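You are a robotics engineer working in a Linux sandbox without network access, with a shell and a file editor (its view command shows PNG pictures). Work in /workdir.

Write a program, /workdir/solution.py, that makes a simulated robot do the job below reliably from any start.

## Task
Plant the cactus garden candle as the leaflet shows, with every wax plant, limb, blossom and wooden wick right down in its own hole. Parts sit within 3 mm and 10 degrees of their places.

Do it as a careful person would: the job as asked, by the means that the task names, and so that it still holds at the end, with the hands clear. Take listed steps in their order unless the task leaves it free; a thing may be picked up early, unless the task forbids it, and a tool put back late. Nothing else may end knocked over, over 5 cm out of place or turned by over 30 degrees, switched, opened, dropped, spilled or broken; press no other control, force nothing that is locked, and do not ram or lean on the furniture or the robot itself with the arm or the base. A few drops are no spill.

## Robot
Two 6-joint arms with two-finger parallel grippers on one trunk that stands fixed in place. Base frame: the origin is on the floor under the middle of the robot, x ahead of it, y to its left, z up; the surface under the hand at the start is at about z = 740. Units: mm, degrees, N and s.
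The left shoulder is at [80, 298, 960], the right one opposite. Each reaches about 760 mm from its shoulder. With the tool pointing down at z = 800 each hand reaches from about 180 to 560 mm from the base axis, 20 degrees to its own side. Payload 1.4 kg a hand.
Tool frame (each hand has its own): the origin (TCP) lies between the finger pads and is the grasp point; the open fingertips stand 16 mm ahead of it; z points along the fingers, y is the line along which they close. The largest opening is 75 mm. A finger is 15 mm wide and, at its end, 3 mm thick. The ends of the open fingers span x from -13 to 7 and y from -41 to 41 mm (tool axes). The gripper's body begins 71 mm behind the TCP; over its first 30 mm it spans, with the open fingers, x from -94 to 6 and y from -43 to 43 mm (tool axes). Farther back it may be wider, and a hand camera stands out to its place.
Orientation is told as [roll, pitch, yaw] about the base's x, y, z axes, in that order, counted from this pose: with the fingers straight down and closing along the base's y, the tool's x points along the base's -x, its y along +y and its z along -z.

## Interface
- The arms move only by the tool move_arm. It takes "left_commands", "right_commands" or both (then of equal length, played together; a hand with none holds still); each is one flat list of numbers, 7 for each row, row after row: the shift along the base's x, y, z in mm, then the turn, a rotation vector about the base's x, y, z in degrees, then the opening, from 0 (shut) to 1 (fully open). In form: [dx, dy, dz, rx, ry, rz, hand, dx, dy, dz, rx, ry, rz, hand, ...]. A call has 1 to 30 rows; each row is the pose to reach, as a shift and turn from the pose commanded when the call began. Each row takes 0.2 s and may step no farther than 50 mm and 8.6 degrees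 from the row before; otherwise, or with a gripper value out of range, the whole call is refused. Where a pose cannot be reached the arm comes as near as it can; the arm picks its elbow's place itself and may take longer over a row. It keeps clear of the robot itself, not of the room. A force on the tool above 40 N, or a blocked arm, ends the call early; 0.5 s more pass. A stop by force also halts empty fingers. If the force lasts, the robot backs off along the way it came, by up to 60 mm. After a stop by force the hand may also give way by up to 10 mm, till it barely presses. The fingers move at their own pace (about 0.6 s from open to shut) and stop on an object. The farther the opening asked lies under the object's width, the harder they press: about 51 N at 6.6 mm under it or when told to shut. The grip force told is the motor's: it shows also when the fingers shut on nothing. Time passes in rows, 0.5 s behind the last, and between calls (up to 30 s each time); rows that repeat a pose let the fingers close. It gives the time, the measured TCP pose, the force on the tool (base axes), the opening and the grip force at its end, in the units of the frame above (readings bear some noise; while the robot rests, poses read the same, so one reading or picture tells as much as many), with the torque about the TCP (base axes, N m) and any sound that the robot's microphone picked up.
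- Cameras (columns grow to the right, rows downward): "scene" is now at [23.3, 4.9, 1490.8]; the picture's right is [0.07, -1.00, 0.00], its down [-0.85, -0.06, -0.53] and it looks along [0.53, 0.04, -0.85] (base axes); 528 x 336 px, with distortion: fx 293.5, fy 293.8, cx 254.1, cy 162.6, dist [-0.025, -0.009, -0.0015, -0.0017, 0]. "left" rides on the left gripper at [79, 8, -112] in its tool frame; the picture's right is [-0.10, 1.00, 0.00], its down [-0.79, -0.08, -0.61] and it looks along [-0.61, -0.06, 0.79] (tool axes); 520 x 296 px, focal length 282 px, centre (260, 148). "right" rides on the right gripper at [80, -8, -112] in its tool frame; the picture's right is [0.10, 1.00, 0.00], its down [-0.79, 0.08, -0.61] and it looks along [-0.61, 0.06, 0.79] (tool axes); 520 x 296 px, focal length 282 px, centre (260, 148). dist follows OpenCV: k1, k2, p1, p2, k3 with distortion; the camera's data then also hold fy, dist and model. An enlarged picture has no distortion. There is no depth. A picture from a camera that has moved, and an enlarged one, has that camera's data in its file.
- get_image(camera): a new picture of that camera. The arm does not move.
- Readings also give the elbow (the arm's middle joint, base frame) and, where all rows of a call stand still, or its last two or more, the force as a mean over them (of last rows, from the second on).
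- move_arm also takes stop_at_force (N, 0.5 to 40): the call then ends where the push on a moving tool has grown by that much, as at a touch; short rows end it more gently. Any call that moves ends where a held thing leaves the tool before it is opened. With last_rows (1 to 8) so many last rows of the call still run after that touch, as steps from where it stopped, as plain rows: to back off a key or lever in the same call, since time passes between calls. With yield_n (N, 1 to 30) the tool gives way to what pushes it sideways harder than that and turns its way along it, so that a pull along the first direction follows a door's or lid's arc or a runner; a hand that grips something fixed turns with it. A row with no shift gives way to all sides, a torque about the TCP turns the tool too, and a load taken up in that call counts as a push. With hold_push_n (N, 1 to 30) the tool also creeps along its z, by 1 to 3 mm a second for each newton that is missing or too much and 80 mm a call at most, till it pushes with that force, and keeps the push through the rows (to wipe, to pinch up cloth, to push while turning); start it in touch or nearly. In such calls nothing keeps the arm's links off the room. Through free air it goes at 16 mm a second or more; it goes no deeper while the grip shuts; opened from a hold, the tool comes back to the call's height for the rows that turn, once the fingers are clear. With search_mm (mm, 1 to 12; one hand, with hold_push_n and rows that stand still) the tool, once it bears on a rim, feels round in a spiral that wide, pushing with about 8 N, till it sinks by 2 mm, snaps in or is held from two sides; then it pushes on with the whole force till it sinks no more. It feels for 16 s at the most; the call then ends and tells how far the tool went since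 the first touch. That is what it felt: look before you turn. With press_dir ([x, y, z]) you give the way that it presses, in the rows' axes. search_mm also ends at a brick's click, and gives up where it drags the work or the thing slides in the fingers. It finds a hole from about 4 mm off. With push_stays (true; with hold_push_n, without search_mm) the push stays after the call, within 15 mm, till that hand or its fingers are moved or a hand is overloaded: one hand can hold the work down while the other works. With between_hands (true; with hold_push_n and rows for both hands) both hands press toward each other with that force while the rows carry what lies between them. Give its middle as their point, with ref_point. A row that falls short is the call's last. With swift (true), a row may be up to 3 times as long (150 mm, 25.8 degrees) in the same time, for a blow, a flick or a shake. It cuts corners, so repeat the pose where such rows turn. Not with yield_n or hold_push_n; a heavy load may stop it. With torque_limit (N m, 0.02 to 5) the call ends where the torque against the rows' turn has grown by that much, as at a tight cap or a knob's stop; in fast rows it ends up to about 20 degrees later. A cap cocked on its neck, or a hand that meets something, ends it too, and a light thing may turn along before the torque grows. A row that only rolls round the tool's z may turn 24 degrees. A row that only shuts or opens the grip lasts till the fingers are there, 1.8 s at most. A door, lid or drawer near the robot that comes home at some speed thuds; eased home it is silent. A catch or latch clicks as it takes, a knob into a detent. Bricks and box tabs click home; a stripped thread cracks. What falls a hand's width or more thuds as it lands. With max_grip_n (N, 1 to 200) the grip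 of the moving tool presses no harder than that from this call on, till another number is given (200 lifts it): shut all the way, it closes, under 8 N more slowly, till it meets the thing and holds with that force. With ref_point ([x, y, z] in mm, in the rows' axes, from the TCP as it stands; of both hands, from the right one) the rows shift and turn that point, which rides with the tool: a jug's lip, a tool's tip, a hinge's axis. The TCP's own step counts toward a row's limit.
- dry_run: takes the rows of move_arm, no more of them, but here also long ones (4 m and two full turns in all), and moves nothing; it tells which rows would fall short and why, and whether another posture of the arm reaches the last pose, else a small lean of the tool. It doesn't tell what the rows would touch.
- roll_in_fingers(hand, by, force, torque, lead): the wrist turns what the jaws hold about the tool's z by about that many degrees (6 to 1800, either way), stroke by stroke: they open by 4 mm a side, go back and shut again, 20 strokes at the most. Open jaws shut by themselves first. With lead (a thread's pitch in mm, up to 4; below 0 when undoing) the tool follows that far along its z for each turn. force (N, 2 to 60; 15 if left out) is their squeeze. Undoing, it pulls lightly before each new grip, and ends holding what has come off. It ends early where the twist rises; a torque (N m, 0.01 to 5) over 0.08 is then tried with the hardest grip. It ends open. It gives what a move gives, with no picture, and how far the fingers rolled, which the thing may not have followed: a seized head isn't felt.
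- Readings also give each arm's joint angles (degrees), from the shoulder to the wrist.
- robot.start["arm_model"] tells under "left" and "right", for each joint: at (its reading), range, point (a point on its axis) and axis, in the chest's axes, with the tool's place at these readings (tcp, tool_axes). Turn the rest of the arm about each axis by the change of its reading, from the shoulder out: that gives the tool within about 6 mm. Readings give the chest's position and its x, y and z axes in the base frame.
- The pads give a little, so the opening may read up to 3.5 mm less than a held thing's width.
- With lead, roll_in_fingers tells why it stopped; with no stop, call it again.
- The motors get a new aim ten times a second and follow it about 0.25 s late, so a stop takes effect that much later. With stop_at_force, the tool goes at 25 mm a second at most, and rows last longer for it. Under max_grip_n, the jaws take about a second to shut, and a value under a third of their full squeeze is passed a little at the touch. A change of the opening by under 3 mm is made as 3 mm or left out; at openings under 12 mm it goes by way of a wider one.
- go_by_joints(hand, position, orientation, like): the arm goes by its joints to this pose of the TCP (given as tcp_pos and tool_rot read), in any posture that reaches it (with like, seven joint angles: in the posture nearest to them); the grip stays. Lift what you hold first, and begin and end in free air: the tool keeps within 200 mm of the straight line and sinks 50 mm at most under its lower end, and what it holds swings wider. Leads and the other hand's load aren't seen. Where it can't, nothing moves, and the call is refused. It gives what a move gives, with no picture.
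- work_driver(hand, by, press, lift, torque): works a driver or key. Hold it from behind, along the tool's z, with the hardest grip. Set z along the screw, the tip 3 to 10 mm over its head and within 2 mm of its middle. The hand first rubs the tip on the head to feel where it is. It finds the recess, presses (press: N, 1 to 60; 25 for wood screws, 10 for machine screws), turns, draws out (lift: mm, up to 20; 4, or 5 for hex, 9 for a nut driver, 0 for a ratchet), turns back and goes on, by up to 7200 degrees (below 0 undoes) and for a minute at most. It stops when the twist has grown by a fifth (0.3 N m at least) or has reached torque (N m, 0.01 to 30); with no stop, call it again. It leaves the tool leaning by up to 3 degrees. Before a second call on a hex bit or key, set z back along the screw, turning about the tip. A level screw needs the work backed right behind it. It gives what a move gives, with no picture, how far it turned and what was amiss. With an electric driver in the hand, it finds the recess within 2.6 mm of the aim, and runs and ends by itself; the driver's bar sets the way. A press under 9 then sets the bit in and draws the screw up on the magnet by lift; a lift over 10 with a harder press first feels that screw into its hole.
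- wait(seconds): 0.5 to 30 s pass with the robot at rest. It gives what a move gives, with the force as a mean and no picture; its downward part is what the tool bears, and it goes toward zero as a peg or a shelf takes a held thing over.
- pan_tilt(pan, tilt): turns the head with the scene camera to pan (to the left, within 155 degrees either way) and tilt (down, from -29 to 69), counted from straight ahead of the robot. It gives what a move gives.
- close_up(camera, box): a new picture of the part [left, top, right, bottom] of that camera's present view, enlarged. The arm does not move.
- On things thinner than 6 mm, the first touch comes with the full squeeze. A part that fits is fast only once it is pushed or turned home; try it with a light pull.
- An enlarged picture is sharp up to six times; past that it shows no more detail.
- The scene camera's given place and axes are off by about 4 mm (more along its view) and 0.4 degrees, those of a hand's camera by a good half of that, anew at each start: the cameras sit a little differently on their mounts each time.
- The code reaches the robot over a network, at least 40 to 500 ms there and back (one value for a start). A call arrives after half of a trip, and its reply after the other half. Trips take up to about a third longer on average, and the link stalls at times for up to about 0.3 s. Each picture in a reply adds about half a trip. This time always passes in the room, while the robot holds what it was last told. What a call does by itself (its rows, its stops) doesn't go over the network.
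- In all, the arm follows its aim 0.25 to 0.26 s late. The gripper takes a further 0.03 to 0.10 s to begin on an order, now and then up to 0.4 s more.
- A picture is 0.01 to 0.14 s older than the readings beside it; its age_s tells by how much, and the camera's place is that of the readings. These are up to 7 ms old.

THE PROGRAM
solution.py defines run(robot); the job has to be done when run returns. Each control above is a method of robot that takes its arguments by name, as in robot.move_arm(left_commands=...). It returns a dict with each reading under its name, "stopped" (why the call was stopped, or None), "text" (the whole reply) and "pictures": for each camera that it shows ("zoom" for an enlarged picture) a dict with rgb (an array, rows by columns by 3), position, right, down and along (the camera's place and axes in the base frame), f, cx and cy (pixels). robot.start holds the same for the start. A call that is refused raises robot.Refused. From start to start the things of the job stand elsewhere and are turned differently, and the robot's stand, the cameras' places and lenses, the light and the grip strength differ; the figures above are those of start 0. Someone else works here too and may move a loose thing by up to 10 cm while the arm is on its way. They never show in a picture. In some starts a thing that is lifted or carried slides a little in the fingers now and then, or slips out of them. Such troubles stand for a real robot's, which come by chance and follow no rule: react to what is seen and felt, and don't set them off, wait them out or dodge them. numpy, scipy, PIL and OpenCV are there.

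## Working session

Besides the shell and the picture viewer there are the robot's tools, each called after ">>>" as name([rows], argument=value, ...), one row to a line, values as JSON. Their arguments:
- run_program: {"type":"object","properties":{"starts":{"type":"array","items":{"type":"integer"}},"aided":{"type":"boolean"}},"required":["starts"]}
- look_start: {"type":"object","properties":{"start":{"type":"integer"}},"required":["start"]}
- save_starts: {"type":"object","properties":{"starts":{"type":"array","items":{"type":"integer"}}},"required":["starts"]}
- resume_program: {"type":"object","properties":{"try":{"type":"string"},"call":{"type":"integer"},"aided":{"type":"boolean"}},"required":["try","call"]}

Start 0 reads:
t: 0.0
left_tcp_pos: [326.8, 272.5, 976.8]
left_tool_rot: [-0.3, -0.4, 0.1]
left_wrist_force: [-0.6, 0.4, -0.3]
left_torque: [0.01, 0.0, -0.04]
left_finger_gap: 74.9
left_gripper_force: 0.2
left_joint angles: [4.9, 8.4, 0.0, 96.2, 75.0, 89.7, 5.0]
left_elbow: [117.7, 295.1, 1220.9]
right_tcp_pos: [296.8, -405.7, 974.3]
right_tool_rot: [-0.7, 0.1, 0.0]
right_wrist_force: [0.2, -0.5, 0.1]
right_torque: [0.0, -0.03, 0.0]
right_finger_gap: 74.9
right_gripper_force: 0.0
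right_joint angles: [-20.3, 6.0, 0.0, 99.6, 74.3, 90.7, -20.2]
right_elbow: [105.0, -316.0, 1223.1]
chest position: [0.0, -0.0, 960.1]
chest axes: [[1.0, 0.0004, 0.0], [-0.0004, 1.0, 0.0], [0.0, 0.0, 1.0]]
head pan, tilt: [4.1, 58.1]
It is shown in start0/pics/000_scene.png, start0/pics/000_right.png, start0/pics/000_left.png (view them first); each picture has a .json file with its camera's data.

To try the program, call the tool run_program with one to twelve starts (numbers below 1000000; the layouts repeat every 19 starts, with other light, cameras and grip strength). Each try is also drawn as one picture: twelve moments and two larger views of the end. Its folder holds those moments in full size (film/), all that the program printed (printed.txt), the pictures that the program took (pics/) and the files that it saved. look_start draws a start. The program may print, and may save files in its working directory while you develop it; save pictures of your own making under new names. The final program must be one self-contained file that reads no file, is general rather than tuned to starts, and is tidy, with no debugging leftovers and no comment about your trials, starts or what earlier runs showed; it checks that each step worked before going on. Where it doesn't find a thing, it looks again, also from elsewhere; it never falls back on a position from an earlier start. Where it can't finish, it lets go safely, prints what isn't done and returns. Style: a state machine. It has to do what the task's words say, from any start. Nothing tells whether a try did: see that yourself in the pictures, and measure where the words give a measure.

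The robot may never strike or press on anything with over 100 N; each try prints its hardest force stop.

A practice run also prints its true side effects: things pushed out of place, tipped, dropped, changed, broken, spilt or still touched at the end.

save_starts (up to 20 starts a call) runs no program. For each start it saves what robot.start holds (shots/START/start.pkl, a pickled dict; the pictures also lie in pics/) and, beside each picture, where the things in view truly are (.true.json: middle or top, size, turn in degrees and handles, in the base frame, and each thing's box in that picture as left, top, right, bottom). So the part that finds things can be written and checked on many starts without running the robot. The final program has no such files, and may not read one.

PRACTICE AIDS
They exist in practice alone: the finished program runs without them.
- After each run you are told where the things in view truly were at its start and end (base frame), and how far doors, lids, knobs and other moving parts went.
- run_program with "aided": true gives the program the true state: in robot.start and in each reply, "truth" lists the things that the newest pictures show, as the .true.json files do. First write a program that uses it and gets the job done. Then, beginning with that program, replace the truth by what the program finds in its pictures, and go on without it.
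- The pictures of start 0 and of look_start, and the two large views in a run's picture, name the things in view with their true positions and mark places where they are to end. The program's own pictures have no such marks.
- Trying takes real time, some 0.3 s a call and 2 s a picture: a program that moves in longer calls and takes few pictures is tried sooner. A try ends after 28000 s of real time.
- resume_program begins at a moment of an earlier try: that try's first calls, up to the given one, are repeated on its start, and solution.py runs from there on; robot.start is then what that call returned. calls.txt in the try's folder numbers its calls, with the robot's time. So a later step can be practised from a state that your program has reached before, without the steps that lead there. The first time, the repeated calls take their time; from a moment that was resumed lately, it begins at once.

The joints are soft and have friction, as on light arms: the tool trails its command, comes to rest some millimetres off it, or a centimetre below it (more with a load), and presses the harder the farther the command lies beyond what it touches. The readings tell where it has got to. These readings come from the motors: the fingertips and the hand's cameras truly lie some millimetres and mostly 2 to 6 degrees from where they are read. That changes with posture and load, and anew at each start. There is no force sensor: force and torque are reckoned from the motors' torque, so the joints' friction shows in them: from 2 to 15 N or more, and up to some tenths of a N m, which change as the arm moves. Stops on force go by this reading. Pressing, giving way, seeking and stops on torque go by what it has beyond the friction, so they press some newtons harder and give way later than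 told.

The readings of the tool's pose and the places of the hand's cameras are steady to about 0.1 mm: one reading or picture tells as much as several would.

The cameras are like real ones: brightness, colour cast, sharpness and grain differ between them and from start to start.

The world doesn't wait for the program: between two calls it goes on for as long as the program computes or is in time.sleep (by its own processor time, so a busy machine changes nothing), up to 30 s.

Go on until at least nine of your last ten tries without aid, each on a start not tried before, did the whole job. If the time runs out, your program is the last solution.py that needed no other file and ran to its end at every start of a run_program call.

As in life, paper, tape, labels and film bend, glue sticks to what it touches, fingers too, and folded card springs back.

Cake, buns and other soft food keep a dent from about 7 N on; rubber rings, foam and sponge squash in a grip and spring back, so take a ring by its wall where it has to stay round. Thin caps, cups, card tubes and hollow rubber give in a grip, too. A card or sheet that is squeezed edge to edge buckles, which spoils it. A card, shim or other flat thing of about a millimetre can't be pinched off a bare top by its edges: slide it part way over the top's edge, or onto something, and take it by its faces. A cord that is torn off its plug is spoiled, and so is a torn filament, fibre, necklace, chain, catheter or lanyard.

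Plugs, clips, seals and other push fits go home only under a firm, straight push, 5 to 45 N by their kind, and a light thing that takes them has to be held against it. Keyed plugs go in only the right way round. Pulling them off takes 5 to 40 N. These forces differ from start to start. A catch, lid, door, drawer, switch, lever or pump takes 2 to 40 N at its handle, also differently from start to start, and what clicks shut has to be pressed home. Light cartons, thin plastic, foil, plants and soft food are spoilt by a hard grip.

```bash
cd /workdir; ls -laR . | head -60; nproc; free -g; python3 -c "import cv2, scipy, numpy; print(cv2.__version__, scipy.__version__, numpy.__version__)"
```

```text
.:
total 16
drwxr-xr-x  4 agent agent 4096 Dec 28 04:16 .
drwxr-xr-x 22 root  root  4096 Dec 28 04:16 ..
drwxr-xr-x  2 agent agent 4096 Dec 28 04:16 pics
drwxr-xr-x  3 agent agent 4096 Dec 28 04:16 start0

./pics:
total 8
drwxr-xr-x 2 agent agent 4096 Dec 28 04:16 .
drwxr-xr-x 4 agent agent 4096 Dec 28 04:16 ..

./start0:
total 12
drwxr-xr-x 3 agent agent 4096 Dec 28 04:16 .
drwxr-xr-x 4 agent agent 4096 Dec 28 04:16 ..
drwxr-xr-x 2 agent agent 4096 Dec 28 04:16 pics

./start0/pics:
total 748
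drwxr-xr-x 2 agent agent   4096 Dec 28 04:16 .
drwxr-xr-x 3 agent agent   4096 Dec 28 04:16 ..
-rw-r--r-- 1 agent agent    197 Jan  1  1970 000_left.json
-rw-r--r-- 1 agent agent 211204 Jan  1  1970 000_left.png
-rw-r--r-- 1 agent agent    196 Jan  1  1970 000_right.json
-rw-r--r-- 1 agent agent 242093 Jan  1  1970 000_right.png
-rw-r--r-- 1 agent agent    271 Jan  1  1970 000_scene.json
-rw-r--r-- 1 agent agent 285985 Jan  1  1970 000_scene.png
2
               total        used        free      shared  buff/cache   available
Mem:               3           0           3           0           0           3
Swap:              0           0           0
4.12.0 1.16.1 2.3.5
```

View /workdir/start0/pics/000_scene.png

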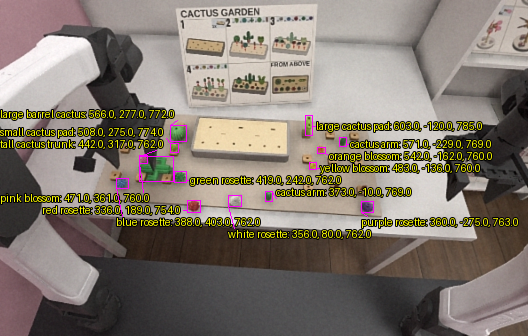

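View /workdir/start0/pics/000_right.png

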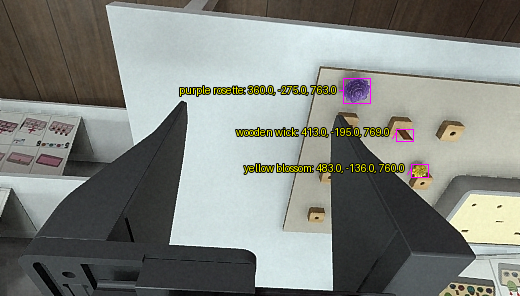

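View /workdir/start0/pics/000_left.png

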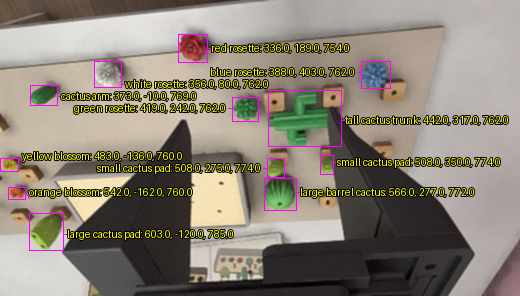

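>>> save_starts(starts=[0,1,2,3,4,5,6,7,8,9,10,11,12,13,14,15,16,17,18])

```text
shots/0: start.pkl, pics/000_scene.true.json, pics/000_right.true.json, pics/000_left.true.json
shots/1: start.pkl, pics/000_scene.true.json, pics/000_right.true.json, pics/000_left.true.json
shots/2: start.pkl, pics/000_scene.true.json, pics/000_right.true.json, pics/000_left.true.json
shots/3: start.pkl, pics/000_scene.true.json, pics/000_right.true.json, pics/000_left.true.json
shots/4: start.pkl, pics/000_scene.true.json, pics/000_right.true.json, pics/000_left.true.json
shots/5: start.pkl, pics/000_scene.true.json, pics/000_right.true.json, pics/000_left.true.json
shots/6: start.pkl, pics/000_scene.true.json, pics/000_right.true.json, pics/000_left.true.json
shots/7: start.pkl, pics/000_scene.true.json, pics/000_right.true.json, pics/000_left.true.json
shots/8: start.pkl, pics/000_scene.true.json, pics/000_right.true.json, pics/000_left.true.json
shots/9: start.pkl, pics/000_scene.true.json, pics/000_right.true.json, pics/000_left.true.json
shots/10: start.pkl, pics/000_scene.true.json, pics/000_right.true.json, pics/000_left.true.json
shots/11: start.pkl, pics/000_scene.true.json, pics/000_right.true.json, pics/000_left.true.json
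shots/12: start.pkl, pics/000_scene.true.json, pics/000_right.true.json, pics/000_left.true.json
shots/13: start.pkl, pics/000_scene.true.json, pics/000_right.true.json, pics/000_left.true.json
shots/14: start.pkl, pics/000_scene.true.json, pics/000_right.true.json, pics/000_left.true.json
shots/15: start.pkl, pics/000_scene.true.json, pics/000_right.true.json, pics/000_left.true.json
shots/16: start.pkl, pics/000_scene.true.json, pics/000_right.true.json, pics/000_left.true.json
shots/17: start.pkl, pics/000_scene.true.json, pics/000_right.true.json, pics/000_left.true.json
shots/18: start.pkl, pics/000_scene.true.json, pics/000_right.true.json, pics/000_left.true.json
```

```bash
cd /workdir; cat start0/pics/*.json; ls -R shots | head -40
```

```text
{"position": [247.2, 280.9, 1087.8], "right": [0.096, 0.9953, -0.0055], "down": [0.7835, -0.0721, 0.6172], "along": [0.6139, -0.0635, -0.7867], "f": 282.0, "cx": 260.0, "cy": 148.0, "age_s": 0.019}{"position": [217.6, -412.4, 1086.2], "right": [-0.0972, 0.9952, -0.013], "down": [0.7885, 0.0849, 0.6091], "along": [0.6074, 0.0489, -0.793], "f": 282.0, "cx": 260.0, "cy": 148.0, "age_s": 0.027}{"position": [23.3, 4.9, 1490.8], "right": [0.0712, -0.9975, 0.0], "down": [-0.847, -0.0605, -0.5281], "along": [0.5268, 0.0376, -0.8492], "f": 293.5, "cx": 254.1, "cy": 162.6, "fy": 293.8, "dist": [-0.025, -0.009, -0.0015, -0.0017, 0], "model": "radial", "age_s": 0.026}shots:
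0
1
10
11
12
13
14
15
16
17
18
2
3
4
5
6
7
8
9

shots/0:
pics
start.pkl

shots/0/pics:
000_left.json
000_left.png
000_left.true.json
000_right.json
000_right.png
000_right.true.json
000_scene.json
000_scene.png
000_scene.true.json

shots/1:
pics
start.pkl
```

```bash
cd /workdir; python3 -c "
import json,pickle
for c in ['scene','left','right']:
    d=json.load(open(f'shots/0/pics/000_{c}.true.json'))
    print(c, type(d))
    if isinstance(d,list):
        for x in d: print(x)
    else:
        for k,v in d.items():
            if isinstance(v,list):
                print(k)
                for x in v: print('  ',x)
            else: print(k,v)
s=pickle.load(open('shots/0/start.pkl','rb'))
for k,v in s.items():
    if k!='pictures': print(k,':',v)
print({k:list(v.keys()) for k,v in s['pictures'].items()})
"
```

```text
scene <class 'dict'>
time_s 0.0
things
   {'name': 'large barrel cactus', 'centre': [566.0, 277.0, 772.0], 'size': [48.0, 48.0, 47.0], 'yaw': -113.0, 'tilt': 0, 'foot_top_z': [749.0, 796.0], 'box': [170, 125, 186, 141]}
   {'name': 'tall cactus trunk', 'centre': [442.0, 317.0, 762.0], 'size': [81.0, 26.0, 96.0], 'yaw': -179.0, 'tilt': 90, 'foot_top_z': [749.0, 775.0], 'box': [139, 156, 173, 181]}
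   {'name': 'large cactus pad', 'centre': [603.0, -120.0, 785.0], 'size': [48.0, 14.0, 62.0], 'yaw': 0.0, 'tilt': 0, 'foot_top_z': [754.0, 816.0], 'box': [305, 115, 312, 135]}
   {'name': 'cactus arm', 'centre': [373.0, -10.0, 769.0], 'size': [17.0, 17.0, 40.0], 'yaw': -68.0, 'tilt': 0, 'foot_top_z': [749.0, 789.0], 'box': [265, 191, 272, 201]}
   {'name': 'cactus arm', 'centre': [571.0, -229.0, 769.0], 'size': [17.0, 17.0, 40.0], 'yaw': 14.0, 'tilt': 0, 'foot_top_z': [749.0, 789.0], 'box': [339, 137, 346, 146]}
   {'name': 'small cactus pad', 'centre': [508.0, 275.0, 774.0], 'size': [25.0, 10.0, 41.0], 'yaw': -90.0, 'tilt': 0, 'foot_top_z': [754.0, 795.0], 'box': [170, 143, 178, 152]}
   {'name': 'small cactus pad', 'centre': [508.0, 350.0, 774.0], 'size': [25.0, 10.0, 41.0], 'yaw': -90.0, 'tilt': 0, 'foot_top_z': [754.0, 795.0]}
   {'name': 'pink blossom', 'centre': [471.0, 361.0, 760.0], 'size': [22.0, 22.0, 22.0], 'yaw': 155.0, 'tilt': 0, 'foot_top_z': [749.0, 771.0], 'box': [139, 155, 147, 163]}
   {'name': 'yellow blossom', 'centre': [483.0, -136.0, 760.0], 'size': [22.0, 22.0, 22.0], 'yaw': 163.0, 'tilt': 0, 'foot_top_z': [749.0, 771.0], 'box': [309, 162, 316, 169]}
   {'name': 'orange blossom', 'centre': [542.0, -162.0, 760.0], 'size': [22.0, 22.0, 22.0], 'yaw': 151.0, 'tilt': 0, 'foot_top_z': [749.0, 771.0], 'box': [317, 147, 325, 153]}
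   {'name': 'purple rosette', 'centre': [360.0, -275.0, 763.0], 'size': [29.0, 29.0, 27.0], 'yaw': 54.0, 'tilt': 0, 'foot_top_z': [749.0, 776.0], 'box': [361, 201, 373, 212]}
   {'name': 'green rosette', 'centre': [419.0, 242.0, 762.0], 'size': [29.0, 29.0, 27.0], 'yaw': 21.0, 'tilt': 0, 'foot_top_z': [749.0, 776.0], 'box': [174, 171, 186, 182]}
   {'name': 'red rosette', 'centre': [336.0, 189.0, 754.0], 'size': [29.0, 29.0, 27.0], 'yaw': 136.0, 'tilt': 0, 'foot_top_z': [740.0, 767.0], 'box': [187, 200, 200, 212]}
   {'name': 'blue rosette', 'centre': [388.0, 403.0, 762.0], 'size': [29.0, 29.0, 26.0], 'yaw': -4.0, 'tilt': 0, 'foot_top_z': [749.0, 775.0], 'box': [116, 178, 128, 188]}
   {'name': 'white rosette', 'centre': [356.0, 80.0, 762.0], 'size': [29.0, 29.0, 27.0], 'yaw': 33.0, 'tilt': 0, 'foot_top_z': [749.0, 776.0], 'box': [228, 195, 241, 206]}
   {'name': 'wooden wick', 'centre': [413.0, -195.0, 769.0], 'size': [12.0, 2.0, 34.0], 'yaw': -90.0, 'tilt': 0, 'foot_top_z': [752.0, 786.0]}
left <class 'dict'>
time_s 0.0
things
   {'name': 'large barrel cactus', 'centre': [566.0, 277.0, 772.0], 'size': [48.0, 48.0, 47.0], 'yaw': -113.0, 'tilt': 0, 'foot_top_z': [749.0, 796.0], 'box': [264, 178, 296, 210]}
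   {'name': 'tall cactus trunk', 'centre': [442.0, 317.0, 762.0], 'size': [81.0, 26.0, 96.0], 'yaw': -179.0, 'tilt': 90, 'foot_top_z': [749.0, 775.0], 'box': [268, 90, 341, 146]}
   {'name': 'large cactus pad', 'centre': [603.0, -120.0, 785.0], 'size': [48.0, 14.0, 62.0], 'yaw': 0.0, 'tilt': 0, 'foot_top_z': [754.0, 816.0], 'box': [29, 213, 63, 250]}
   {'name': 'cactus arm', 'centre': [373.0, -10.0, 769.0], 'size': [17.0, 17.0, 40.0], 'yaw': -68.0, 'tilt': 0, 'foot_top_z': [749.0, 789.0], 'box': [30, 85, 57, 105]}
   {'name': 'cactus arm', 'centre': [571.0, -229.0, 769.0], 'size': [17.0, 17.0, 40.0], 'yaw': 14.0, 'tilt': 0, 'foot_top_z': [749.0, 789.0]}
   {'name': 'small cactus pad', 'centre': [508.0, 275.0, 774.0], 'size': [25.0, 10.0, 41.0], 'yaw': -90.0, 'tilt': 0, 'foot_top_z': [754.0, 795.0], 'box': [267, 158, 284, 177]}
   {'name': 'small cactus pad', 'centre': [508.0, 350.0, 774.0], 'size': [25.0, 10.0, 41.0], 'yaw': -90.0, 'tilt': 0, 'foot_top_z': [754.0, 795.0], 'box': [320, 155, 333, 174]}
   {'name': 'pink blossom', 'centre': [471.0, 361.0, 760.0], 'size': [22.0, 22.0, 22.0], 'yaw': 155.0, 'tilt': 0, 'foot_top_z': [749.0, 771.0]}
   {'name': 'yellow blossom', 'centre': [483.0, -136.0, 760.0], 'size': [22.0, 22.0, 22.0], 'yaw': 163.0, 'tilt': 0, 'foot_top_z': [749.0, 771.0], 'box': [0, 158, 18, 171]}
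   {'name': 'orange blossom', 'centre': [542.0, -162.0, 760.0], 'size': [22.0, 22.0, 22.0], 'yaw': 151.0, 'tilt': 0, 'foot_top_z': [749.0, 771.0], 'box': [8, 187, 25, 199]}
   {'name': 'purple rosette', 'centre': [360.0, -275.0, 763.0], 'size': [29.0, 29.0, 27.0], 'yaw': 54.0, 'tilt': 0, 'foot_top_z': [749.0, 776.0]}
   {'name': 'green rosette', 'centre': [419.0, 242.0, 762.0], 'size': [29.0, 29.0, 27.0], 'yaw': 21.0, 'tilt': 0, 'foot_top_z': [749.0, 776.0], 'box': [232, 97, 258, 121]}
   {'name': 'red rosette', 'centre': [336.0, 189.0, 754.0], 'size': [29.0, 29.0, 27.0], 'yaw': 136.0, 'tilt': 0, 'foot_top_z': [740.0, 767.0], 'box': [178, 34, 207, 62]}
   {'name': 'blue rosette', 'centre': [388.0, 403.0, 762.0], 'size': [29.0, 29.0, 26.0], 'yaw': -4.0, 'tilt': 0, 'foot_top_z': [749.0, 775.0], 'box': [361, 61, 390, 88]}
   {'name': 'white rosette', 'centre': [356.0, 80.0, 762.0], 'size': [29.0, 29.0, 27.0], 'yaw': 33.0, 'tilt': 0, 'foot_top_z': [749.0, 776.0], 'box': [94, 61, 121, 87]}
   {'name': 'wooden wick', 'centre': [413.0, -195.0, 769.0], 'size': [12.0, 2.0, 34.0], 'yaw': -90.0, 'tilt': 0, 'foot_top_z': [752.0, 786.0]}
right <class 'dict'>
time_s 0.0
things
   {'name': 'large barrel cactus', 'centre': [566.0, 277.0, 772.0], 'size': [48.0, 48.0, 47.0], 'yaw': -113.0, 'tilt': 0, 'foot_top_z': [749.0, 796.0]}
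   {'name': 'tall cactus trunk', 'centre': [442.0, 317.0, 762.0], 'size': [81.0, 26.0, 96.0], 'yaw': -179.0, 'tilt': 90, 'foot_top_z': [749.0, 775.0]}
   {'name': 'large cactus pad', 'centre': [603.0, -120.0, 785.0], 'size': [48.0, 14.0, 62.0], 'yaw': 0.0, 'tilt': 0, 'foot_top_z': [754.0, 816.0]}
   {'name': 'cactus arm', 'centre': [373.0, -10.0, 769.0], 'size': [17.0, 17.0, 40.0], 'yaw': -68.0, 'tilt': 0, 'foot_top_z': [749.0, 789.0]}
   {'name': 'cactus arm', 'centre': [571.0, -229.0, 769.0], 'size': [17.0, 17.0, 40.0], 'yaw': 14.0, 'tilt': 0, 'foot_top_z': [749.0, 789.0]}
   {'name': 'small cactus pad', 'centre': [508.0, 275.0, 774.0], 'size': [25.0, 10.0, 41.0], 'yaw': -90.0, 'tilt': 0, 'foot_top_z': [754.0, 795.0]}
   {'name': 'small cactus pad', 'centre': [508.0, 350.0, 774.0], 'size': [25.0, 10.0, 41.0], 'yaw': -90.0, 'tilt': 0, 'foot_top_z': [754.0, 795.0]}
   {'name': 'pink blossom', 'centre': [471.0, 361.0, 760.0], 'size': [22.0, 22.0, 22.0], 'yaw': 155.0, 'tilt': 0, 'foot_top_z': [749.0, 771.0]}
   {'name': 'yellow blossom', 'centre': [483.0, -136.0, 760.0], 'size': [22.0, 22.0, 22.0], 'yaw': 163.0, 'tilt': 0, 'foot_top_z': [749.0, 771.0], 'box': [411, 164, 428, 177]}
   {'name': 'orange blossom', 'centre': [542.0, -162.0, 760.0], 'size': [22.0, 22.0, 22.0], 'yaw': 151.0, 'tilt': 0, 'foot_top_z': [749.0, 771.0]}
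   {'name': 'purple rosette', 'centre': [360.0, -275.0, 763.0], 'size': [29.0, 29.0, 27.0], 'yaw': 54.0, 'tilt': 0, 'foot_top_z': [749.0, 776.0], 'box': [343, 78, 370, 103]}
   {'name': 'green rosette', 'centre': [419.0, 242.0, 762.0], 'size': [29.0, 29.0, 27.0], 'yaw': 21.0, 'tilt': 0, 'foot_top_z': [749.0, 776.0]}
   {'name': 'red rosette', 'centre': [336.0, 189.0, 754.0], 'size': [29.0, 29.0, 27.0], 'yaw': 136.0, 'tilt': 0, 'foot_top_z': [740.0, 767.0]}
   {'name': 'blue rosette', 'centre': [388.0, 403.0, 762.0], 'size': [29.0, 29.0, 26.0], 'yaw': -4.0, 'tilt': 0, 'foot_top_z': [749.0, 775.0]}
   {'name': 'white rosette', 'centre': [356.0, 80.0, 762.0], 'size': [29.0, 29.0, 27.0], 'yaw': 33.0, 'tilt': 0, 'foot_top_z': [749.0, 776.0]}
   {'name': 'wooden wick', 'centre': [413.0, -195.0, 769.0], 'size': [12.0, 2.0, 34.0], 'yaw': -90.0, 'tilt': 0, 'foot_top_z': [752.0, 786.0], 'box': [396, 129, 413, 141]}
stopped : None
text : t: 0.0
left_tcp_pos: [326.8, 272.5, 976.8]
left_tool_rot: [-0.3, -0.4, 0.1]
left_wrist_force: [-0.6, 0.4, -0.3]
left_torque: [0.01, 0.0, -0.04]
left_finger_gap: 74.9
left_gripper_force: 0.2
left_joint angles: [4.9, 8.4, 0.0, 96.2, 75.0, 89.7, 5.0]
left_elbow: [117.7, 295.1, 1220.9]
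right_tcp_pos: [296.8, -405.7, 974.3]
right_tool_rot: [-0.7, 0.1, 0.0]
right_wrist_force: [0.2, -0.5, 0.1]
right_torque: [0.0, -0.03, 0.0]
right_finger_gap: 74.9
right_gripper_force: 0.0
right_joint angles: [-20.3, 6.0, 0.0, 99.6, 74.3, 90.7, -20.2]
right_elbow: [105.0, -316.0, 1223.1]
chest position: [0.0, -0.0, 960.1]
chest axes: [[1.0, 0.0004, 0.0], [-0.0004, 1.0, 0.0], [0.0, 0.0, 1.0]]
head pan, tilt: [4.1, 58.1]
t : 0.0
left_tcp_pos : [326.8, 272.5, 976.8]
left_tool_rot : [-0.3, -0.4, 0.1]
left_wrist_force : [-0.6, 0.4, -0.3]
left_torque : [0.01, 0.0, -0.04]
left_finger_gap : 74.9
left_gripper_force : 0.2
left_joint angles : [4.9, 8.4, 0.0, 96.2, 75.0, 89.7, 5.0]
left_elbow : [117.7, 295.1, 1220.9]
right_tcp_pos : [296.8, -405.7, 974.3]
right_tool_rot : [-0.7, 0.1, 0.0]
right_wrist_force : [0.2, -0.5, 0.1]
right_torque : [0.0, -0.03, 0.0]
right_finger_gap : 74.9
right_gripper_force : 0.0
right_joint angles : [-20.3, 6.0, 0.0, 99.6, 74.3, 90.7, -20.2]
right_elbow : [105.0, -316.0, 1223.1]
chest position : [0.0, -0.0, 960.1]
chest axes : [[1.0, 0.0004, 0.0], [-0.0004, 1.0, 0.0], [0.0, 0.0, 1.0]]
head pan, tilt : [4.1, 58.1]
arm_model : {'left': {'at': [4.91, 8.38, 0.0, 96.23, 75.0, 89.71, 4.95], 'range': [[-148.0, 173.0], [-88.0, 118.0], [0.0, 0.0], [2.0, 175.0], [-88.0, 88.0], [2.0, 178.0], [-118.0, 118.0]], 'point': [[60.0, 300.0, -40.9], [79.9, 298.3, 0.0], [79.9, 298.3, 0.0], [118.3, 295.0, 261.2], [369.6, 273.4, 257.4], [409.4, 270.0, 183.7], [370.3, 273.1, 148.1]], 'axis': [[0.0, 0.0, -1.0], [0.0857, 0.9963, 0.0], [0.0, 0.0, 0.0], [0.0857, 0.9963, 0.0], [0.0857, 0.9963, 0.0], [0.9963, -0.0857, 0.0067], [-0.0062, 0.0056, 1.0]], 'slides': [False, False, False, False, False, False, False], 'tcp': [327.1, 272.4, 16.9], 'tool_axes': [[-1.0, -0.0007, -0.0062], [-0.0006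, 1.0, -0.0056], [0.0062, -0.0056, -1.0]]}, 'right': {'at': [-20.27, 5.96, 0.0, 99.63, 74.28, 90.72, -20.21], 'range': [[-148.0, 173.0], [-88.0, 118.0], [0.0, 0.0], [2.0, 175.0], [-88.0, 88.0], [2.0, 178.0], [-118.0, 118.0]], 'point': [[60.0, -300.0, -40.9], [78.8, -306.9, 0.0], [78.8, -306.9, 0.0], [104.5, -316.4, 262.6], [341.0, -403.7, 254.5], [378.2, -417.5, 180.6], [341.0, -404.3, 145.2]], 'axis': [[0.0, 0.0, 1.0], [0.3464, 0.9381, 0.0], [0.0, 0.0, 0.0], [0.3464, 0.9381, 0.0], [0.3464, 0.9381, 0.0], [-0.9381, 0.3464, -0.0021], [-0.0024, -0.0125, -0.9999]], 'slides': [False, False, False, False, False, False, False], 'tcp': [296.7, -405.8, 14.3], 'tool_axes': [[-1.0, 0.001, 0.0024], [0.001, 0.9999, -0.0125], [-0.0024, -0.0125, -0.9999]]}}
{'scene': ['position', 'right', 'down', 'along', 'f', 'cx', 'cy', 'fy', 'dist', 'model', 'age_s', 'rgb'], 'right': ['position', 'right', 'down', 'along', 'f', 'cx', 'cy', 'age_s', 'rgb'], 'left': ['position', 'right', 'down', 'along', 'f', 'cx', 'cy', 'age_s', 'rgb']}
```

>>> look_start(start=1)

```text
t: 0.0
left_tcp_pos: [282.3, 430.8, 974.5]
left_tool_rot: [0.6, -0.1, 0.2]
left_wrist_force: [0.0, 0.2, -0.1]
left_torque: [-0.01, -0.02, 0.02]
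left_finger_gap: 75.0
left_gripper_force: 0.0
left_joint angles: [-25.8, 5.0, 0.0, 100.6, 74.1, 90.5, -25.7]
left_elbow: [99.1, 319.0, 1223.0]
right_tcp_pos: [294.4, -158.7, 977.0]
right_tool_rot: [0.1, 0.0, -0.2]
right_wrist_force: [-0.1, -0.9, -0.3]
right_torque: [0.0, -0.01, 0.02]
right_finger_gap: 75.0
right_gripper_force: 0.0
right_joint angles: [26.8, 8.6, 0.0, 96.0, 75.3, 89.9, 27.0]
right_elbow: [112.8, -273.0, 1220.9]
chest position: [-0.1, -0.1, 960.0]
chest axes: [[1.0, 0.0004, 0.0], [-0.0004, 1.0, 0.0], [0.0, 0.0, 1.0]]
head pan, tilt: [-12.3, 52.2]
pictures: runs/002_start1/pics/000_scene.png, runs/002_start1/pics/000_right.png, runs/002_start1/pics/000_left.png
```

```bash
cd /workdir; mkdir -p tmp; cat > mont.py <<'EOF'
import sys, cv2, numpy as np
def mont(paths, out, cols=2, scale=1.0, labels=True):
    ims=[cv2.imread(p) if isinstance(p,str) else p for p in paths]
    ims=[cv2.resize(i,None,fx=scale,fy=scale,interpolation=cv2.INTER_CUBIC) for i in ims]
    h=max(i.shape[0] for i in ims); w=max(i.shape[1] for i in ims)
    rows=(len(ims)+cols-1)//cols
    M=np.zeros((rows*h,cols*w,3),np.uint8)
    for k,i in enumerate(ims):
        r,c=divmod(k,cols)
        M[r*h:r*h+i.shape[0],c*w:c*w+i.shape[1]]=i
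        if labels and isinstance(paths[k],str):
            t='/'.join(paths[k].split('/')[-3:]).replace('/pics','').replace('.png','')
            cv2.putText(M,t,(c*w+3,r*h+12),cv2.FONT_HERSHEY_SIMPLEX,0.4,(0,255,255),1)
    cv2.imwrite(out,M)
if __name__=='__main__':
    mont(sys.argv[4:],sys.argv[1],int(sys.argv[2]),float(sys.argv[3]))
EOF
python3 mont.py tmp/a.png 3 1.0 shots/{0,1,2,3,4,5,6,7,8}/pics/000_scene.png
python3 mont.py tmp/b.png 3 1.0 shots/{9,10,11,12,13,14,15,16,17,18}/pics/000_scene.png
```

```text
(no output)
```

View /workdir/tmp/a.png

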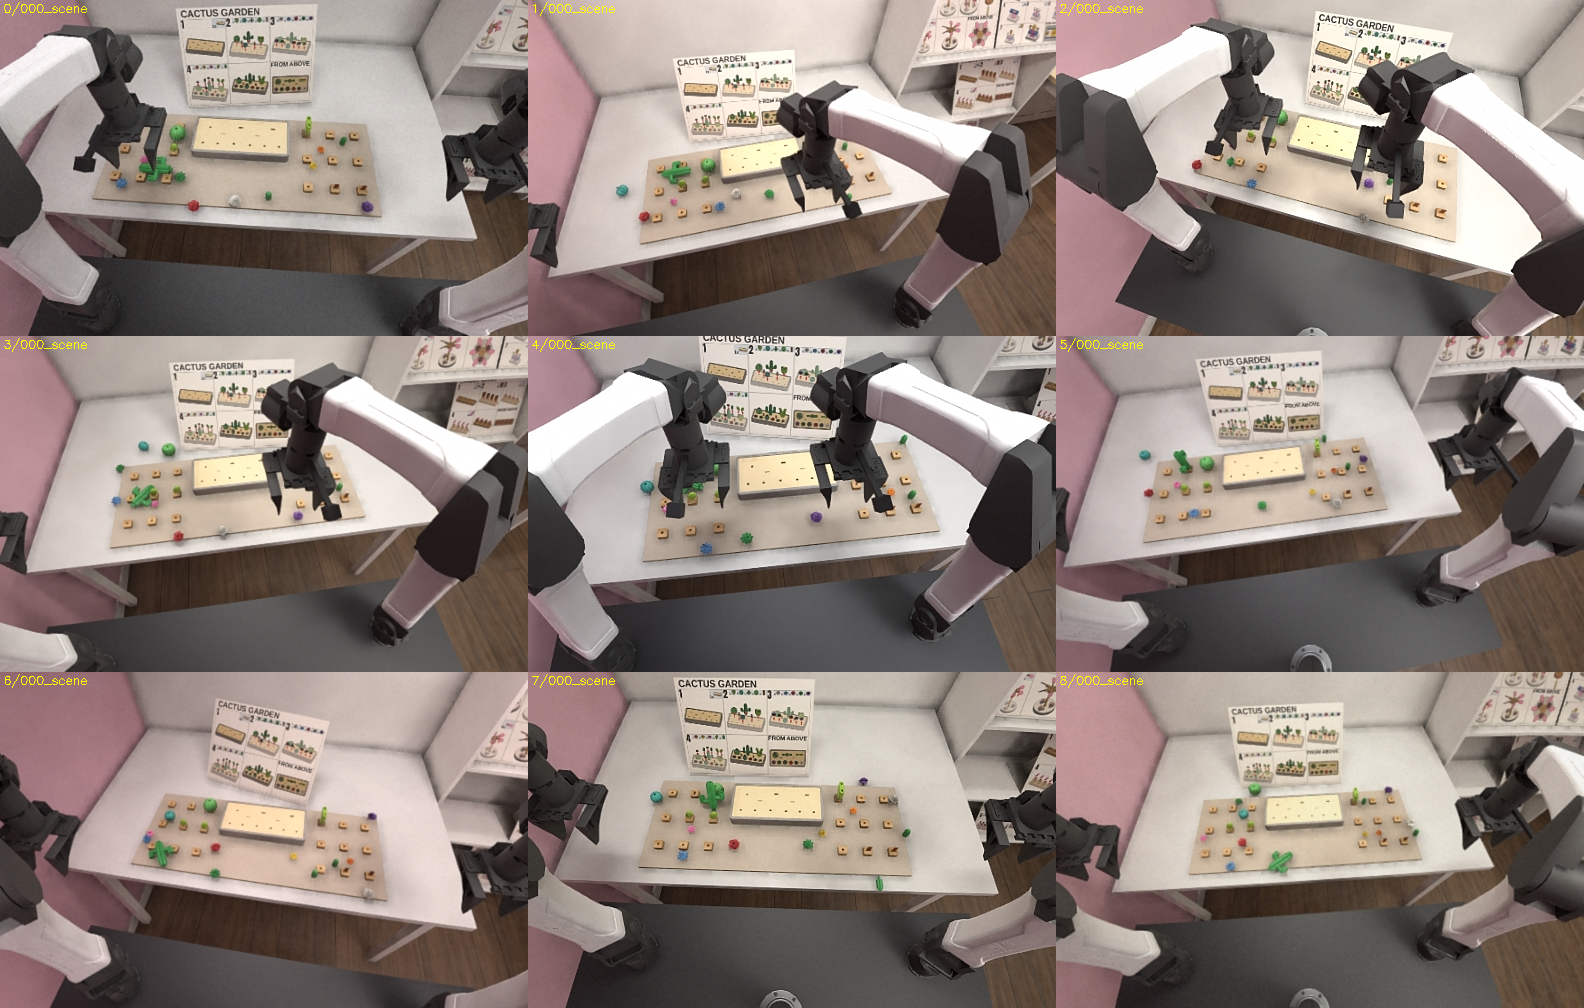

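View /workdir/tmp/b.png

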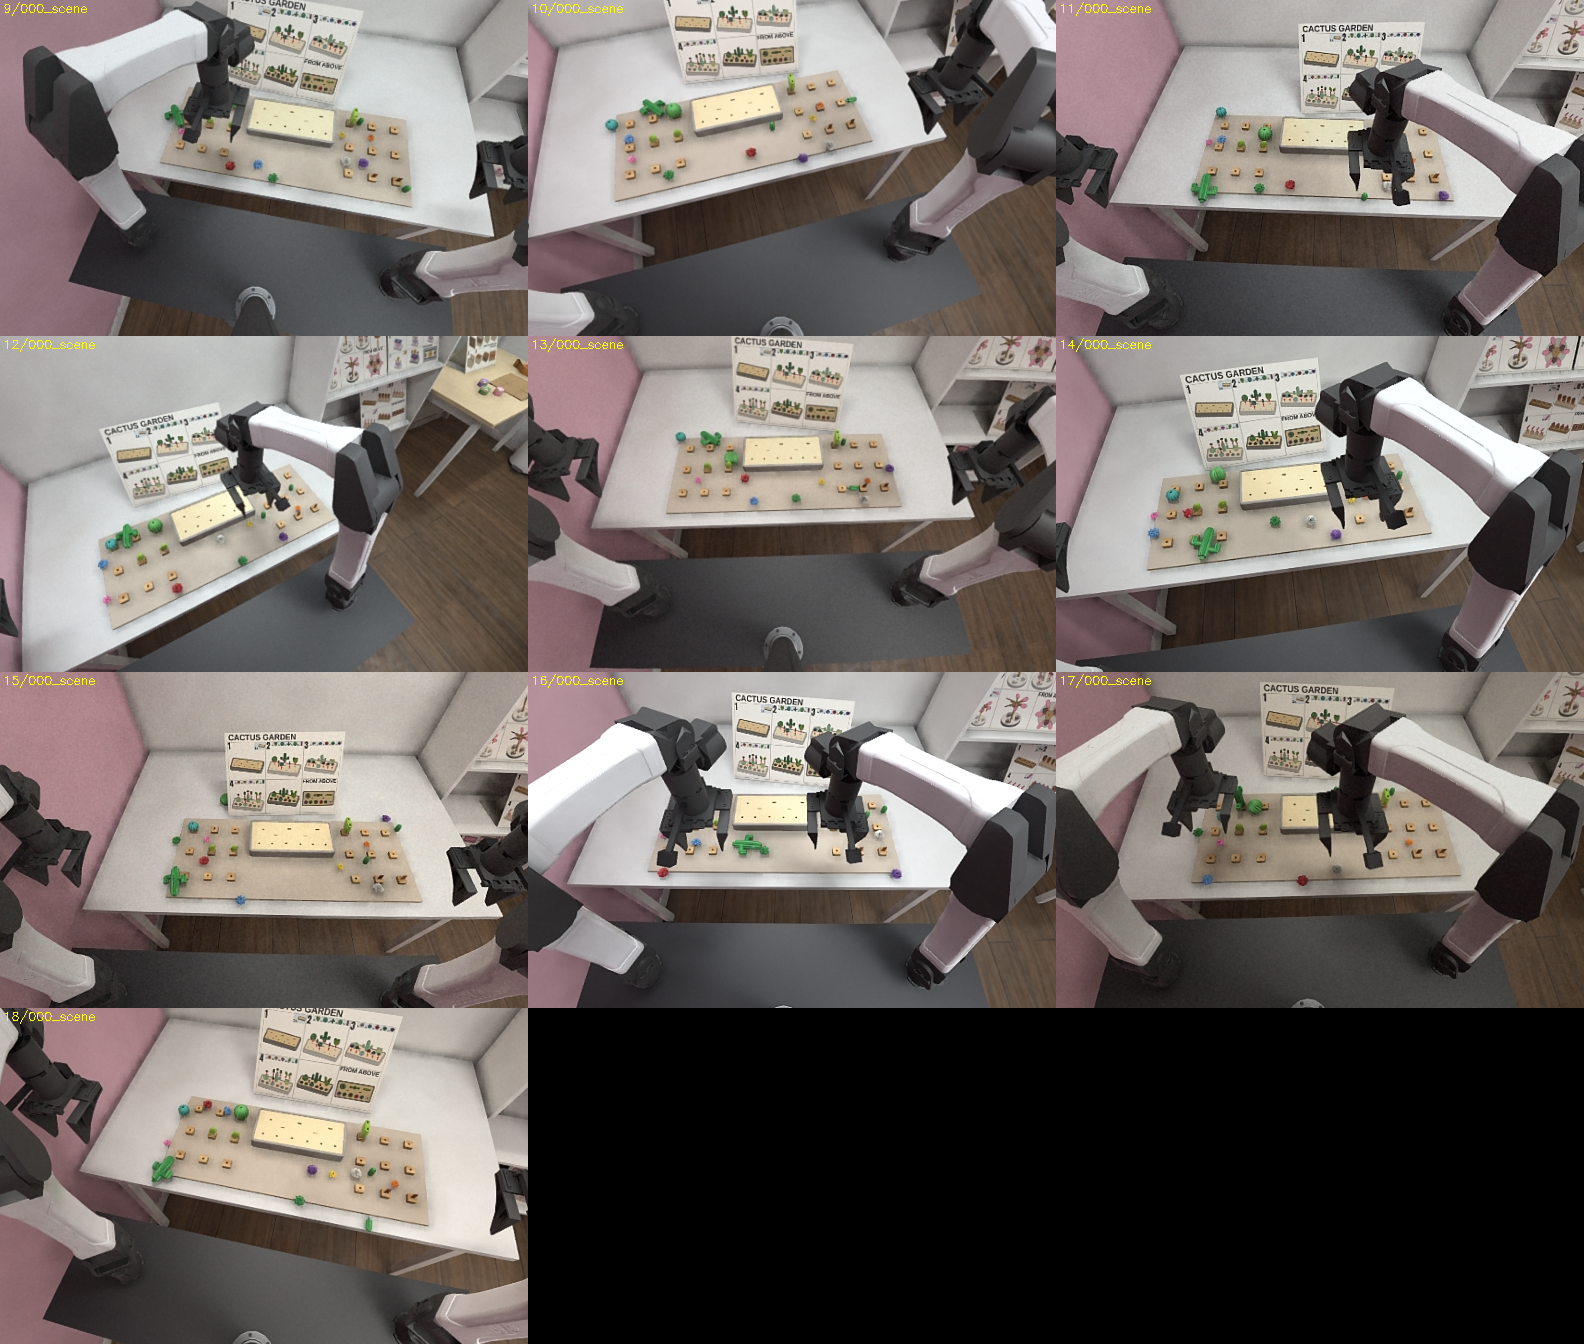

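```bash
cd /workdir; python3 -c "
import json,pickle,collections
D=collections.defaultdict(list)
for s in range(19):
    seen={}
    for c in ['scene','left','right']:
        d=json.load(open(f'shots/{s}/pics/000_{c}.true.json'))
        for x in d['things']:
            seen[(x['name'],tuple(x['centre']))]=x
    for (n,c),x in seen.items():
        D[n].append((s,x))
for n,l in D.items():
    print(n, l[0][1]['size'], [k for k in l[0][1] if k not in ('name','centre','size','yaw','tilt','foot_top_z','box')])
    print('   '+' | '.join('%d:%d,%d,%d y%d t%d'%(s,*x['centre'],x['yaw'],x['tilt']) for s,x in l))
"
cat > solution.py <<'EOF'
import numpy as np, cv2
def run(robot):
    r=robot.start
    print(r.get('truth'))
    r=robot.pan_tilt(pan=0,tilt=45)
    r=robot.get_image(camera='scene')
    for box in ([170,40,330,150],[180,55,260,105],[225,55,305,105],[260,55,340,105],[180,95,260,145],[225,95,305,145],[260,95,340,145],[180,150,310,230],[90,150,220,250],[290,150,420,250]):
        r=robot.close_up(camera='scene',box=box)
        p=r['pictures']['zoom']
        print({k:(v if k!='rgb' else v.shape) for k,v in p.items()})
    print(r['text'])
EOF
```

```text
large barrel cactus [48.0, 48.0, 47.0] []
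   0:566,277,772 y-113 t0 | 1:619,114,772 y89 t0 | 2:553,280,777 y-90 t0 | 3:760,214,763 y134 t180 | 4:553,130,777 y-90 t0 | 5:603,280,777 y-90 t0 | 6:653,280,777 y-90 t0 | 7:553,230,777 y-89 t0 | 8:693,172,763 y164 t180 | 9:553,180,777 y-90 t0 | 10:653,180,777 y-90 t0 | 11:608,178,772 y89 t0 | 12:553,80,777 y-90 t0 | 13:544,169,772 y-83 t85 | 14:683,195,771 y-112 t29 | 15:753,126,763 y128 t88 | 16:645,271,772 y89 t0 | 17:541,158,771 y21 t32 | 18:603,180,777 y-90 t0
tall cactus trunk [81.0, 26.0, 96.0] []
   0:442,317,762 y-179 t90 | 1:621,225,764 y0 t90 | 2:553,355,802 y0 t0 | 3:560,291,763 y51 t93 | 4:518,215,764 y147 t90 | 5:603,355,802 y0 t0 | 6:436,389,765 y-61 t94 | 7:520,237,792 y-90 t30 | 8:363,71,762 y35 t90 | 9:471,376,762 y-56 t90 | 10:698,252,762 y-52 t90 | 11:398,337,762 y94 t90 | 12:570,180,764 y-99 t90 | 13:646,256,762 y142 t90 | 14:442,220,764 y78 t90 | 15:392,256,765 y-84 t96 | 16:434,121,762 y-4 t90 | 17:553,205,802 y0 t0 | 18:351,364,761 y75 t90
large cactus pad [48.0, 14.0, 62.0] []
   0:603,-120,785 y0 t0 | 2:553,-120,785 y0 t0 | 3:653,-220,785 y0 t0 | 4:553,-270,785 y0 t0 | 5:603,-120,785 y0 t0 | 6:653,-120,785 y0 t0 | 7:553,-170,785 y0 t0 | 8:603,-220,785 y0 t0 | 9:553,-220,785 y0 t0 | 10:653,-220,785 y0 t0 | 11:653,-220,785 y0 t0 | 13:603,-220,785 y0 t0 | 14:653,-220,785 y0 t0 | 15:603,-320,785 y0 t0 | 16:603,-170,785 y0 t0 | 17:553,-270,785 y0 t0 | 18:603,-220,785 y0 t0
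cactus arm [17.0, 17.0, 40.0] []
   0:373,-10,769 y-68 t0 | 0:571,-229,769 y14 t0 | 1:397,-313,769 y-81 t0 | 1:603,-378,769 y-171 t0 | 2:604,-150,769 y155 t0 | 2:419,-113,769 y134 t0 | 3:500,-359,769 y-113 t0 | 3:490,-150,769 y168 t0 | 4:600,-455,769 y-128 t0 | 4:400,-415,769 y53 t0 | 5:518,-219,769 y130 t0 | 5:660,-158,769 y102 t0 | 6:484,-163,769 y-142 t0 | 6:436,-100,769 y-159 t0 | 7:421,-367,769 y3 t0 | 7:267,-271,748 y90 t90 | 8:593,-256,769 y38 t0 | 8:437,-416,769 y116 t0 | 9:557,-250,769 y167 t0 | 9:338,-392,769 y-11 t0 | 10:560,-409,757 y180 t90 | 10:513,-118,769 y5 t0 | 11:389,-145,760 y73 t0 | 11:499,-188,769 y148 t0 | 12:420,-279,769 y172 t0 | 12:482,-439,769 y51 t0 | 13:414,-259,757 y-1 t90 | 13:606,-251,769 y-80 t0 | 14:598,-381,769 y75 t0 | 15:476,-365,769 y63 t0 | 15:616,-516,769 y29 t0 | 16:549,-288,769 y-101 t0 | 16:574,-354,769 y106 t0 | 17:603,-113,769 y-10 t0 | 17:594,-305,769 y12 t0 | 18:469,-250,769 y121 t0 | 18:313,-252,748 y90 t90
small cactus pad [25.0, 10.0, 41.0] []
   0:508,275,774 y-90 t0 | 0:508,350,774 y-90 t0 | 1:558,125,774 y-90 t0 | 1:558,200,774 y-90 t0 | 2:458,275,774 y-90 t0 | 2:458,350,774 y-90 t0 | 3:558,175,774 y-90 t0 | 3:558,250,774 y-90 t0 | 4:458,125,774 y-90 t0 | 4:458,200,774 y-90 t0 | 5:508,275,774 y-90 t0 | 5:508,350,774 y-90 t0 | 6:558,275,774 y-90 t0 | 6:558,350,774 y-90 t0 | 7:458,225,774 y-90 t0 | 7:458,300,774 y-90 t0 | 8:508,175,774 y-90 t0 | 8:508,250,774 y-90 t0 | 9:458,175,774 y-90 t0 | 9:458,250,774 y-90 t0 | 10:558,175,774 y-90 t0 | 10:558,250,774 y-90 t0 | 11:558,175,774 y-90 t0 | 11:558,250,774 y-90 t0 | 12:458,75,774 y-90 t0 | 12:458,150,774 y-90 t0 | 13:508,175,774 y-90 t0 | 13:508,250,774 y-90 t0 | 14:558,175,774 y-90 t0 | 14:558,250,774 y-90 t0 | 15:508,75,774 y-90 t0 | 15:508,150,774 y-90 t0 | 16:508,225,774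 y-90 t0 | 16:508,300,774 y-90 t0 | 17:458,125,774 y-90 t0 | 17:458,200,774 y-90 t0 | 18:508,175,774 y-90 t0 | 18:508,250,774 y-90 t0
pink blossom [22.0, 22.0, 22.0] []
   0:471,361,760 y155 t0 | 1:508,231,760 y-109 t0 | 2:413,401,760 y-36 t0 | 3:525,249,760 y-128 t0 | 4:434,274,760 y167 t0 | 5:540,388,760 y-13 t180 | 6:509,457,760 y21 t180 | 7:417,291,760 y-42 t0 | 8:473,345,760 y103 t0 | 9:411,339,760 y-137 t0 | 10:512,323,760 y10 t0 | 11:575,366,760 y93 t0 | 12:379,275,760 y31 t0 | 14:565,384,751 y-154 t0 | 15:556,176,760 y-21 t0 | 16:468,404,760 y-33 t0 | 17:418,260,760 y-25 t180 | 18:450,389,751 y-22 t0
yellow blossom [22.0, 22.0, 22.0] []
   0:483,-136,760 y163 t0 | 2:415,-170,760 y177 t0 | 3:601,-209,760 y-59 t0 | 4:486,-292,760 y16 t0 | 5:439,-78,760 y-12 t0 | 6:495,-34,760 y-38 t0 | 7:417,-111,760 y-110 t0 | 8:450,-234,760 y-122 t0 | 9:498,-195,760 y97 t0 | 10:518,-256,760 y58 t0 | 12:415,-220,760 y127 t0 | 13:440,-153,760 y-171 t0 | 14:532,-209,760 y66 t0 | 15:456,-277,760 y135 t0 | 16:447,-221,760 y107 t0 | 17:410,-226,760 y126 t0 | 18:442,-138,760 y8 t0
orange blossom [22.0, 22.0, 22.0] []
   0:542,-162,760 y151 t0 | 1:519,-350,760 y123 t0 | 4:421,-363,760 y-57 t0 | 5:515,-167,760 y11 t0 | 6:504,-212,760 y-66 t0 | 7:503,-214,760 y-92 t0 | 8:452,-286,760 y171 t0 | 9:505,-289,760 y-120 t0 | 10:558,-295,765 y-90 t0 | 11:527,-310,760 y-40 t0 | 12:392,-413,760 y-121 t0 | 13:439,-314,760 y93 t0 | 14:542,-260,760 y-66 t0 | 15:548,-387,760 y111 t0 | 16:475,-267,760 y-22 t0 | 17:402,-328,760 y176 t0 | 18:448,-322,760 y-63 t0
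purple rosette [29.0, 29.0, 27.0] []
   0:360,-275,763 y54 t0 | 1:476,-218,763 y-139 t0 | 2:396,-53,763 y121 t0 | 3:415,-199,763 y35 t0 | 4:363,-136,763 y-170 t0 | 5:547,-284,763 y151 t0 | 6:703,-298,763 y67 t0 | 7:631,-264,751 y-123 t45 | 8:649,-369,763 y-153 t0 | 9:404,-264,763 y-72 t0 | 10:384,-182,754 y-155 t0 | 11:399,-382,763 y168 t0 | 12:313,-298,763 y-21 t0 | 13:486,-402,763 y0 t0 | 14:418,-140,763 y-150 t0 | 15:673,-494,754 y148 t0 | 16:335,-349,754 y-70 t0 | 17:341,-210,763 y81 t0 | 18:441,-76,763 y-57 t0
green rosette [29.0, 29.0, 27.0] []
   0:419,242,762 y21 t0 | 1:469,-71,762 y-157 t0 | 2:355,379,760 y18 t45 | 3:702,388,753 y60 t0 | 4:323,55,762 y-62 t0 | 5:411,95,762 y-33 t0 | 6:394,199,762 y27 t0 | 7:377,-67,762 y-3 t0 | 8:634,233,760 y-106 t44 | 9:301,10,762 y122 t0 | 10:429,216,762 y-56 t0 | 11:405,170,762 y-64 t0 | 12:302,-137,762 y13 t0 | 13:378,-58,762 y11 t0 | 14:488,26,762 y-40 t0 | 15:555,286,753 y-16 t0 | 16:411,63,762 y14 t0 | 17:457,336,753 y132 t0 | 18:340,-53,753 y-58 t0
red rosette [29.0, 29.0, 27.0] []
   0:336,189,754 y136 t0 | 1:470,315,763 y-23 t0 | 2:313,475,763 y-75 t0 | 3:394,170,763 y-71 t0 | 4:606,268,763 y-10 t0 | 5:521,484,754 y134 t0 | 6:486,220,763 y-141 t0 | 7:367,152,763 y109 t0 | 8:443,203,763 y77 t0 | 9:315,148,763 y-92 t0 | 10:439,-33,763 y-4 t0 | 11:419,78,763 y-123 t0 | 12:314,76,763 y178 t0 | 13:459,116,763 y112 t0 | 14:554,283,763 y-114 t137 | 15:466,173,763 y-161 t0 | 16:335,373,754 y-139 t0 | 17:287,7,754 y41 t0 | 18:622,303,763 y136 t0
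blue rosette [29.0, 29.0, 26.0] []
   0:388,403,762 y-4 t0 | 1:458,88,762 y-88 t0 | 2:301,287,762 y26 t0 | 3:555,376,762 y178 t0 | 4:306,161,762 y180 t0 | 5:417,318,762 y18 t0 | 6:484,457,760 y-173 t44 | 7:328,299,762 y78 t0 | 8:357,236,762 y30 t0 | 9:339,64,762 y-47 t0 | 10:589,331,762 y-81 t0 | 11:586,326,762 y-91 t0 | 12:501,270,762 y-154 t0 | 13:372,83,762 y-32 t0 | 14:498,371,762 y17 t0 | 15:337,46,753 y15 t0 | 16:441,288,760 y137 t44 | 17:295,278,762 y-65 t0 | 18:613,232,760 y-6 t44
white rosette [29.0, 29.0, 27.0] []
   0:356,80,762 y33 t0 | 1:493,33,762 y-71 t0 | 2:289,-59,753 y54 t0 | 3:396,38,762 y111 t0 | 4:618,-314,753 y-156 t0 | 5:383,-151,762 y-122 t0 | 6:398,-259,762 y-142 t0 | 7:551,-351,762 y163 t0 | 8:485,-413,762 y11 t0 | 9:401,-208,762 y-94 t0 | 10:400,-273,762 y19 t0 | 11:427,-220,762 y-120 t0 | 12:405,-104,762 y88 t0 | 13:363,-289,762 y-22 t0 | 14:474,-76,762 y-87 t0 | 15:378,-381,762 y174 t0 | 16:472,-319,762 y-178 t0 | 17:317,-96,762 y-5 t0 | 18:458,-206,762 y-15 t0
wooden wick [12.0, 2.0, 34.0] []
   0:413,-195,769 y-90 t0 | 1:463,-345,769 y-90 t0 | 1:463,-420,769 y-90 t0 | 2:363,-195,769 y-90 t0 | 3:463,-295,769 y-90 t0 | 11:463,-295,769 y-90 t0 | 12:363,-395,769 y-90 t0 | 13:413,-370,769 y-90 t0 | 14:463,-295,769 y-90 t0
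small barrel cactus [36.0, 36.0, 37.0] []
   1:590,402,759 y138 t145 | 2:566,470,767 y-132 t0 | 3:798,313,756 y-163 t36 | 4:516,338,758 y-34 t0 | 5:697,529,758 y91 t180 | 6:588,411,767 y107 t0 | 7:527,424,767 y-114 t0 | 8:564,207,767 y12 t0 | 9:589,263,767 y167 t0 | 10:662,387,758 y106 t0 | 11:706,352,767 y98 t0 | 12:553,230,772 y-90 t0 | 13:652,370,767 y66 t0 | 14:620,330,767 y-165 t0 | 15:603,230,772 y-90 t0 | 16:660,378,767 y145 t0 | 17:508,260,767 y130 t0 | 18:577,373,767 y13 t0
```

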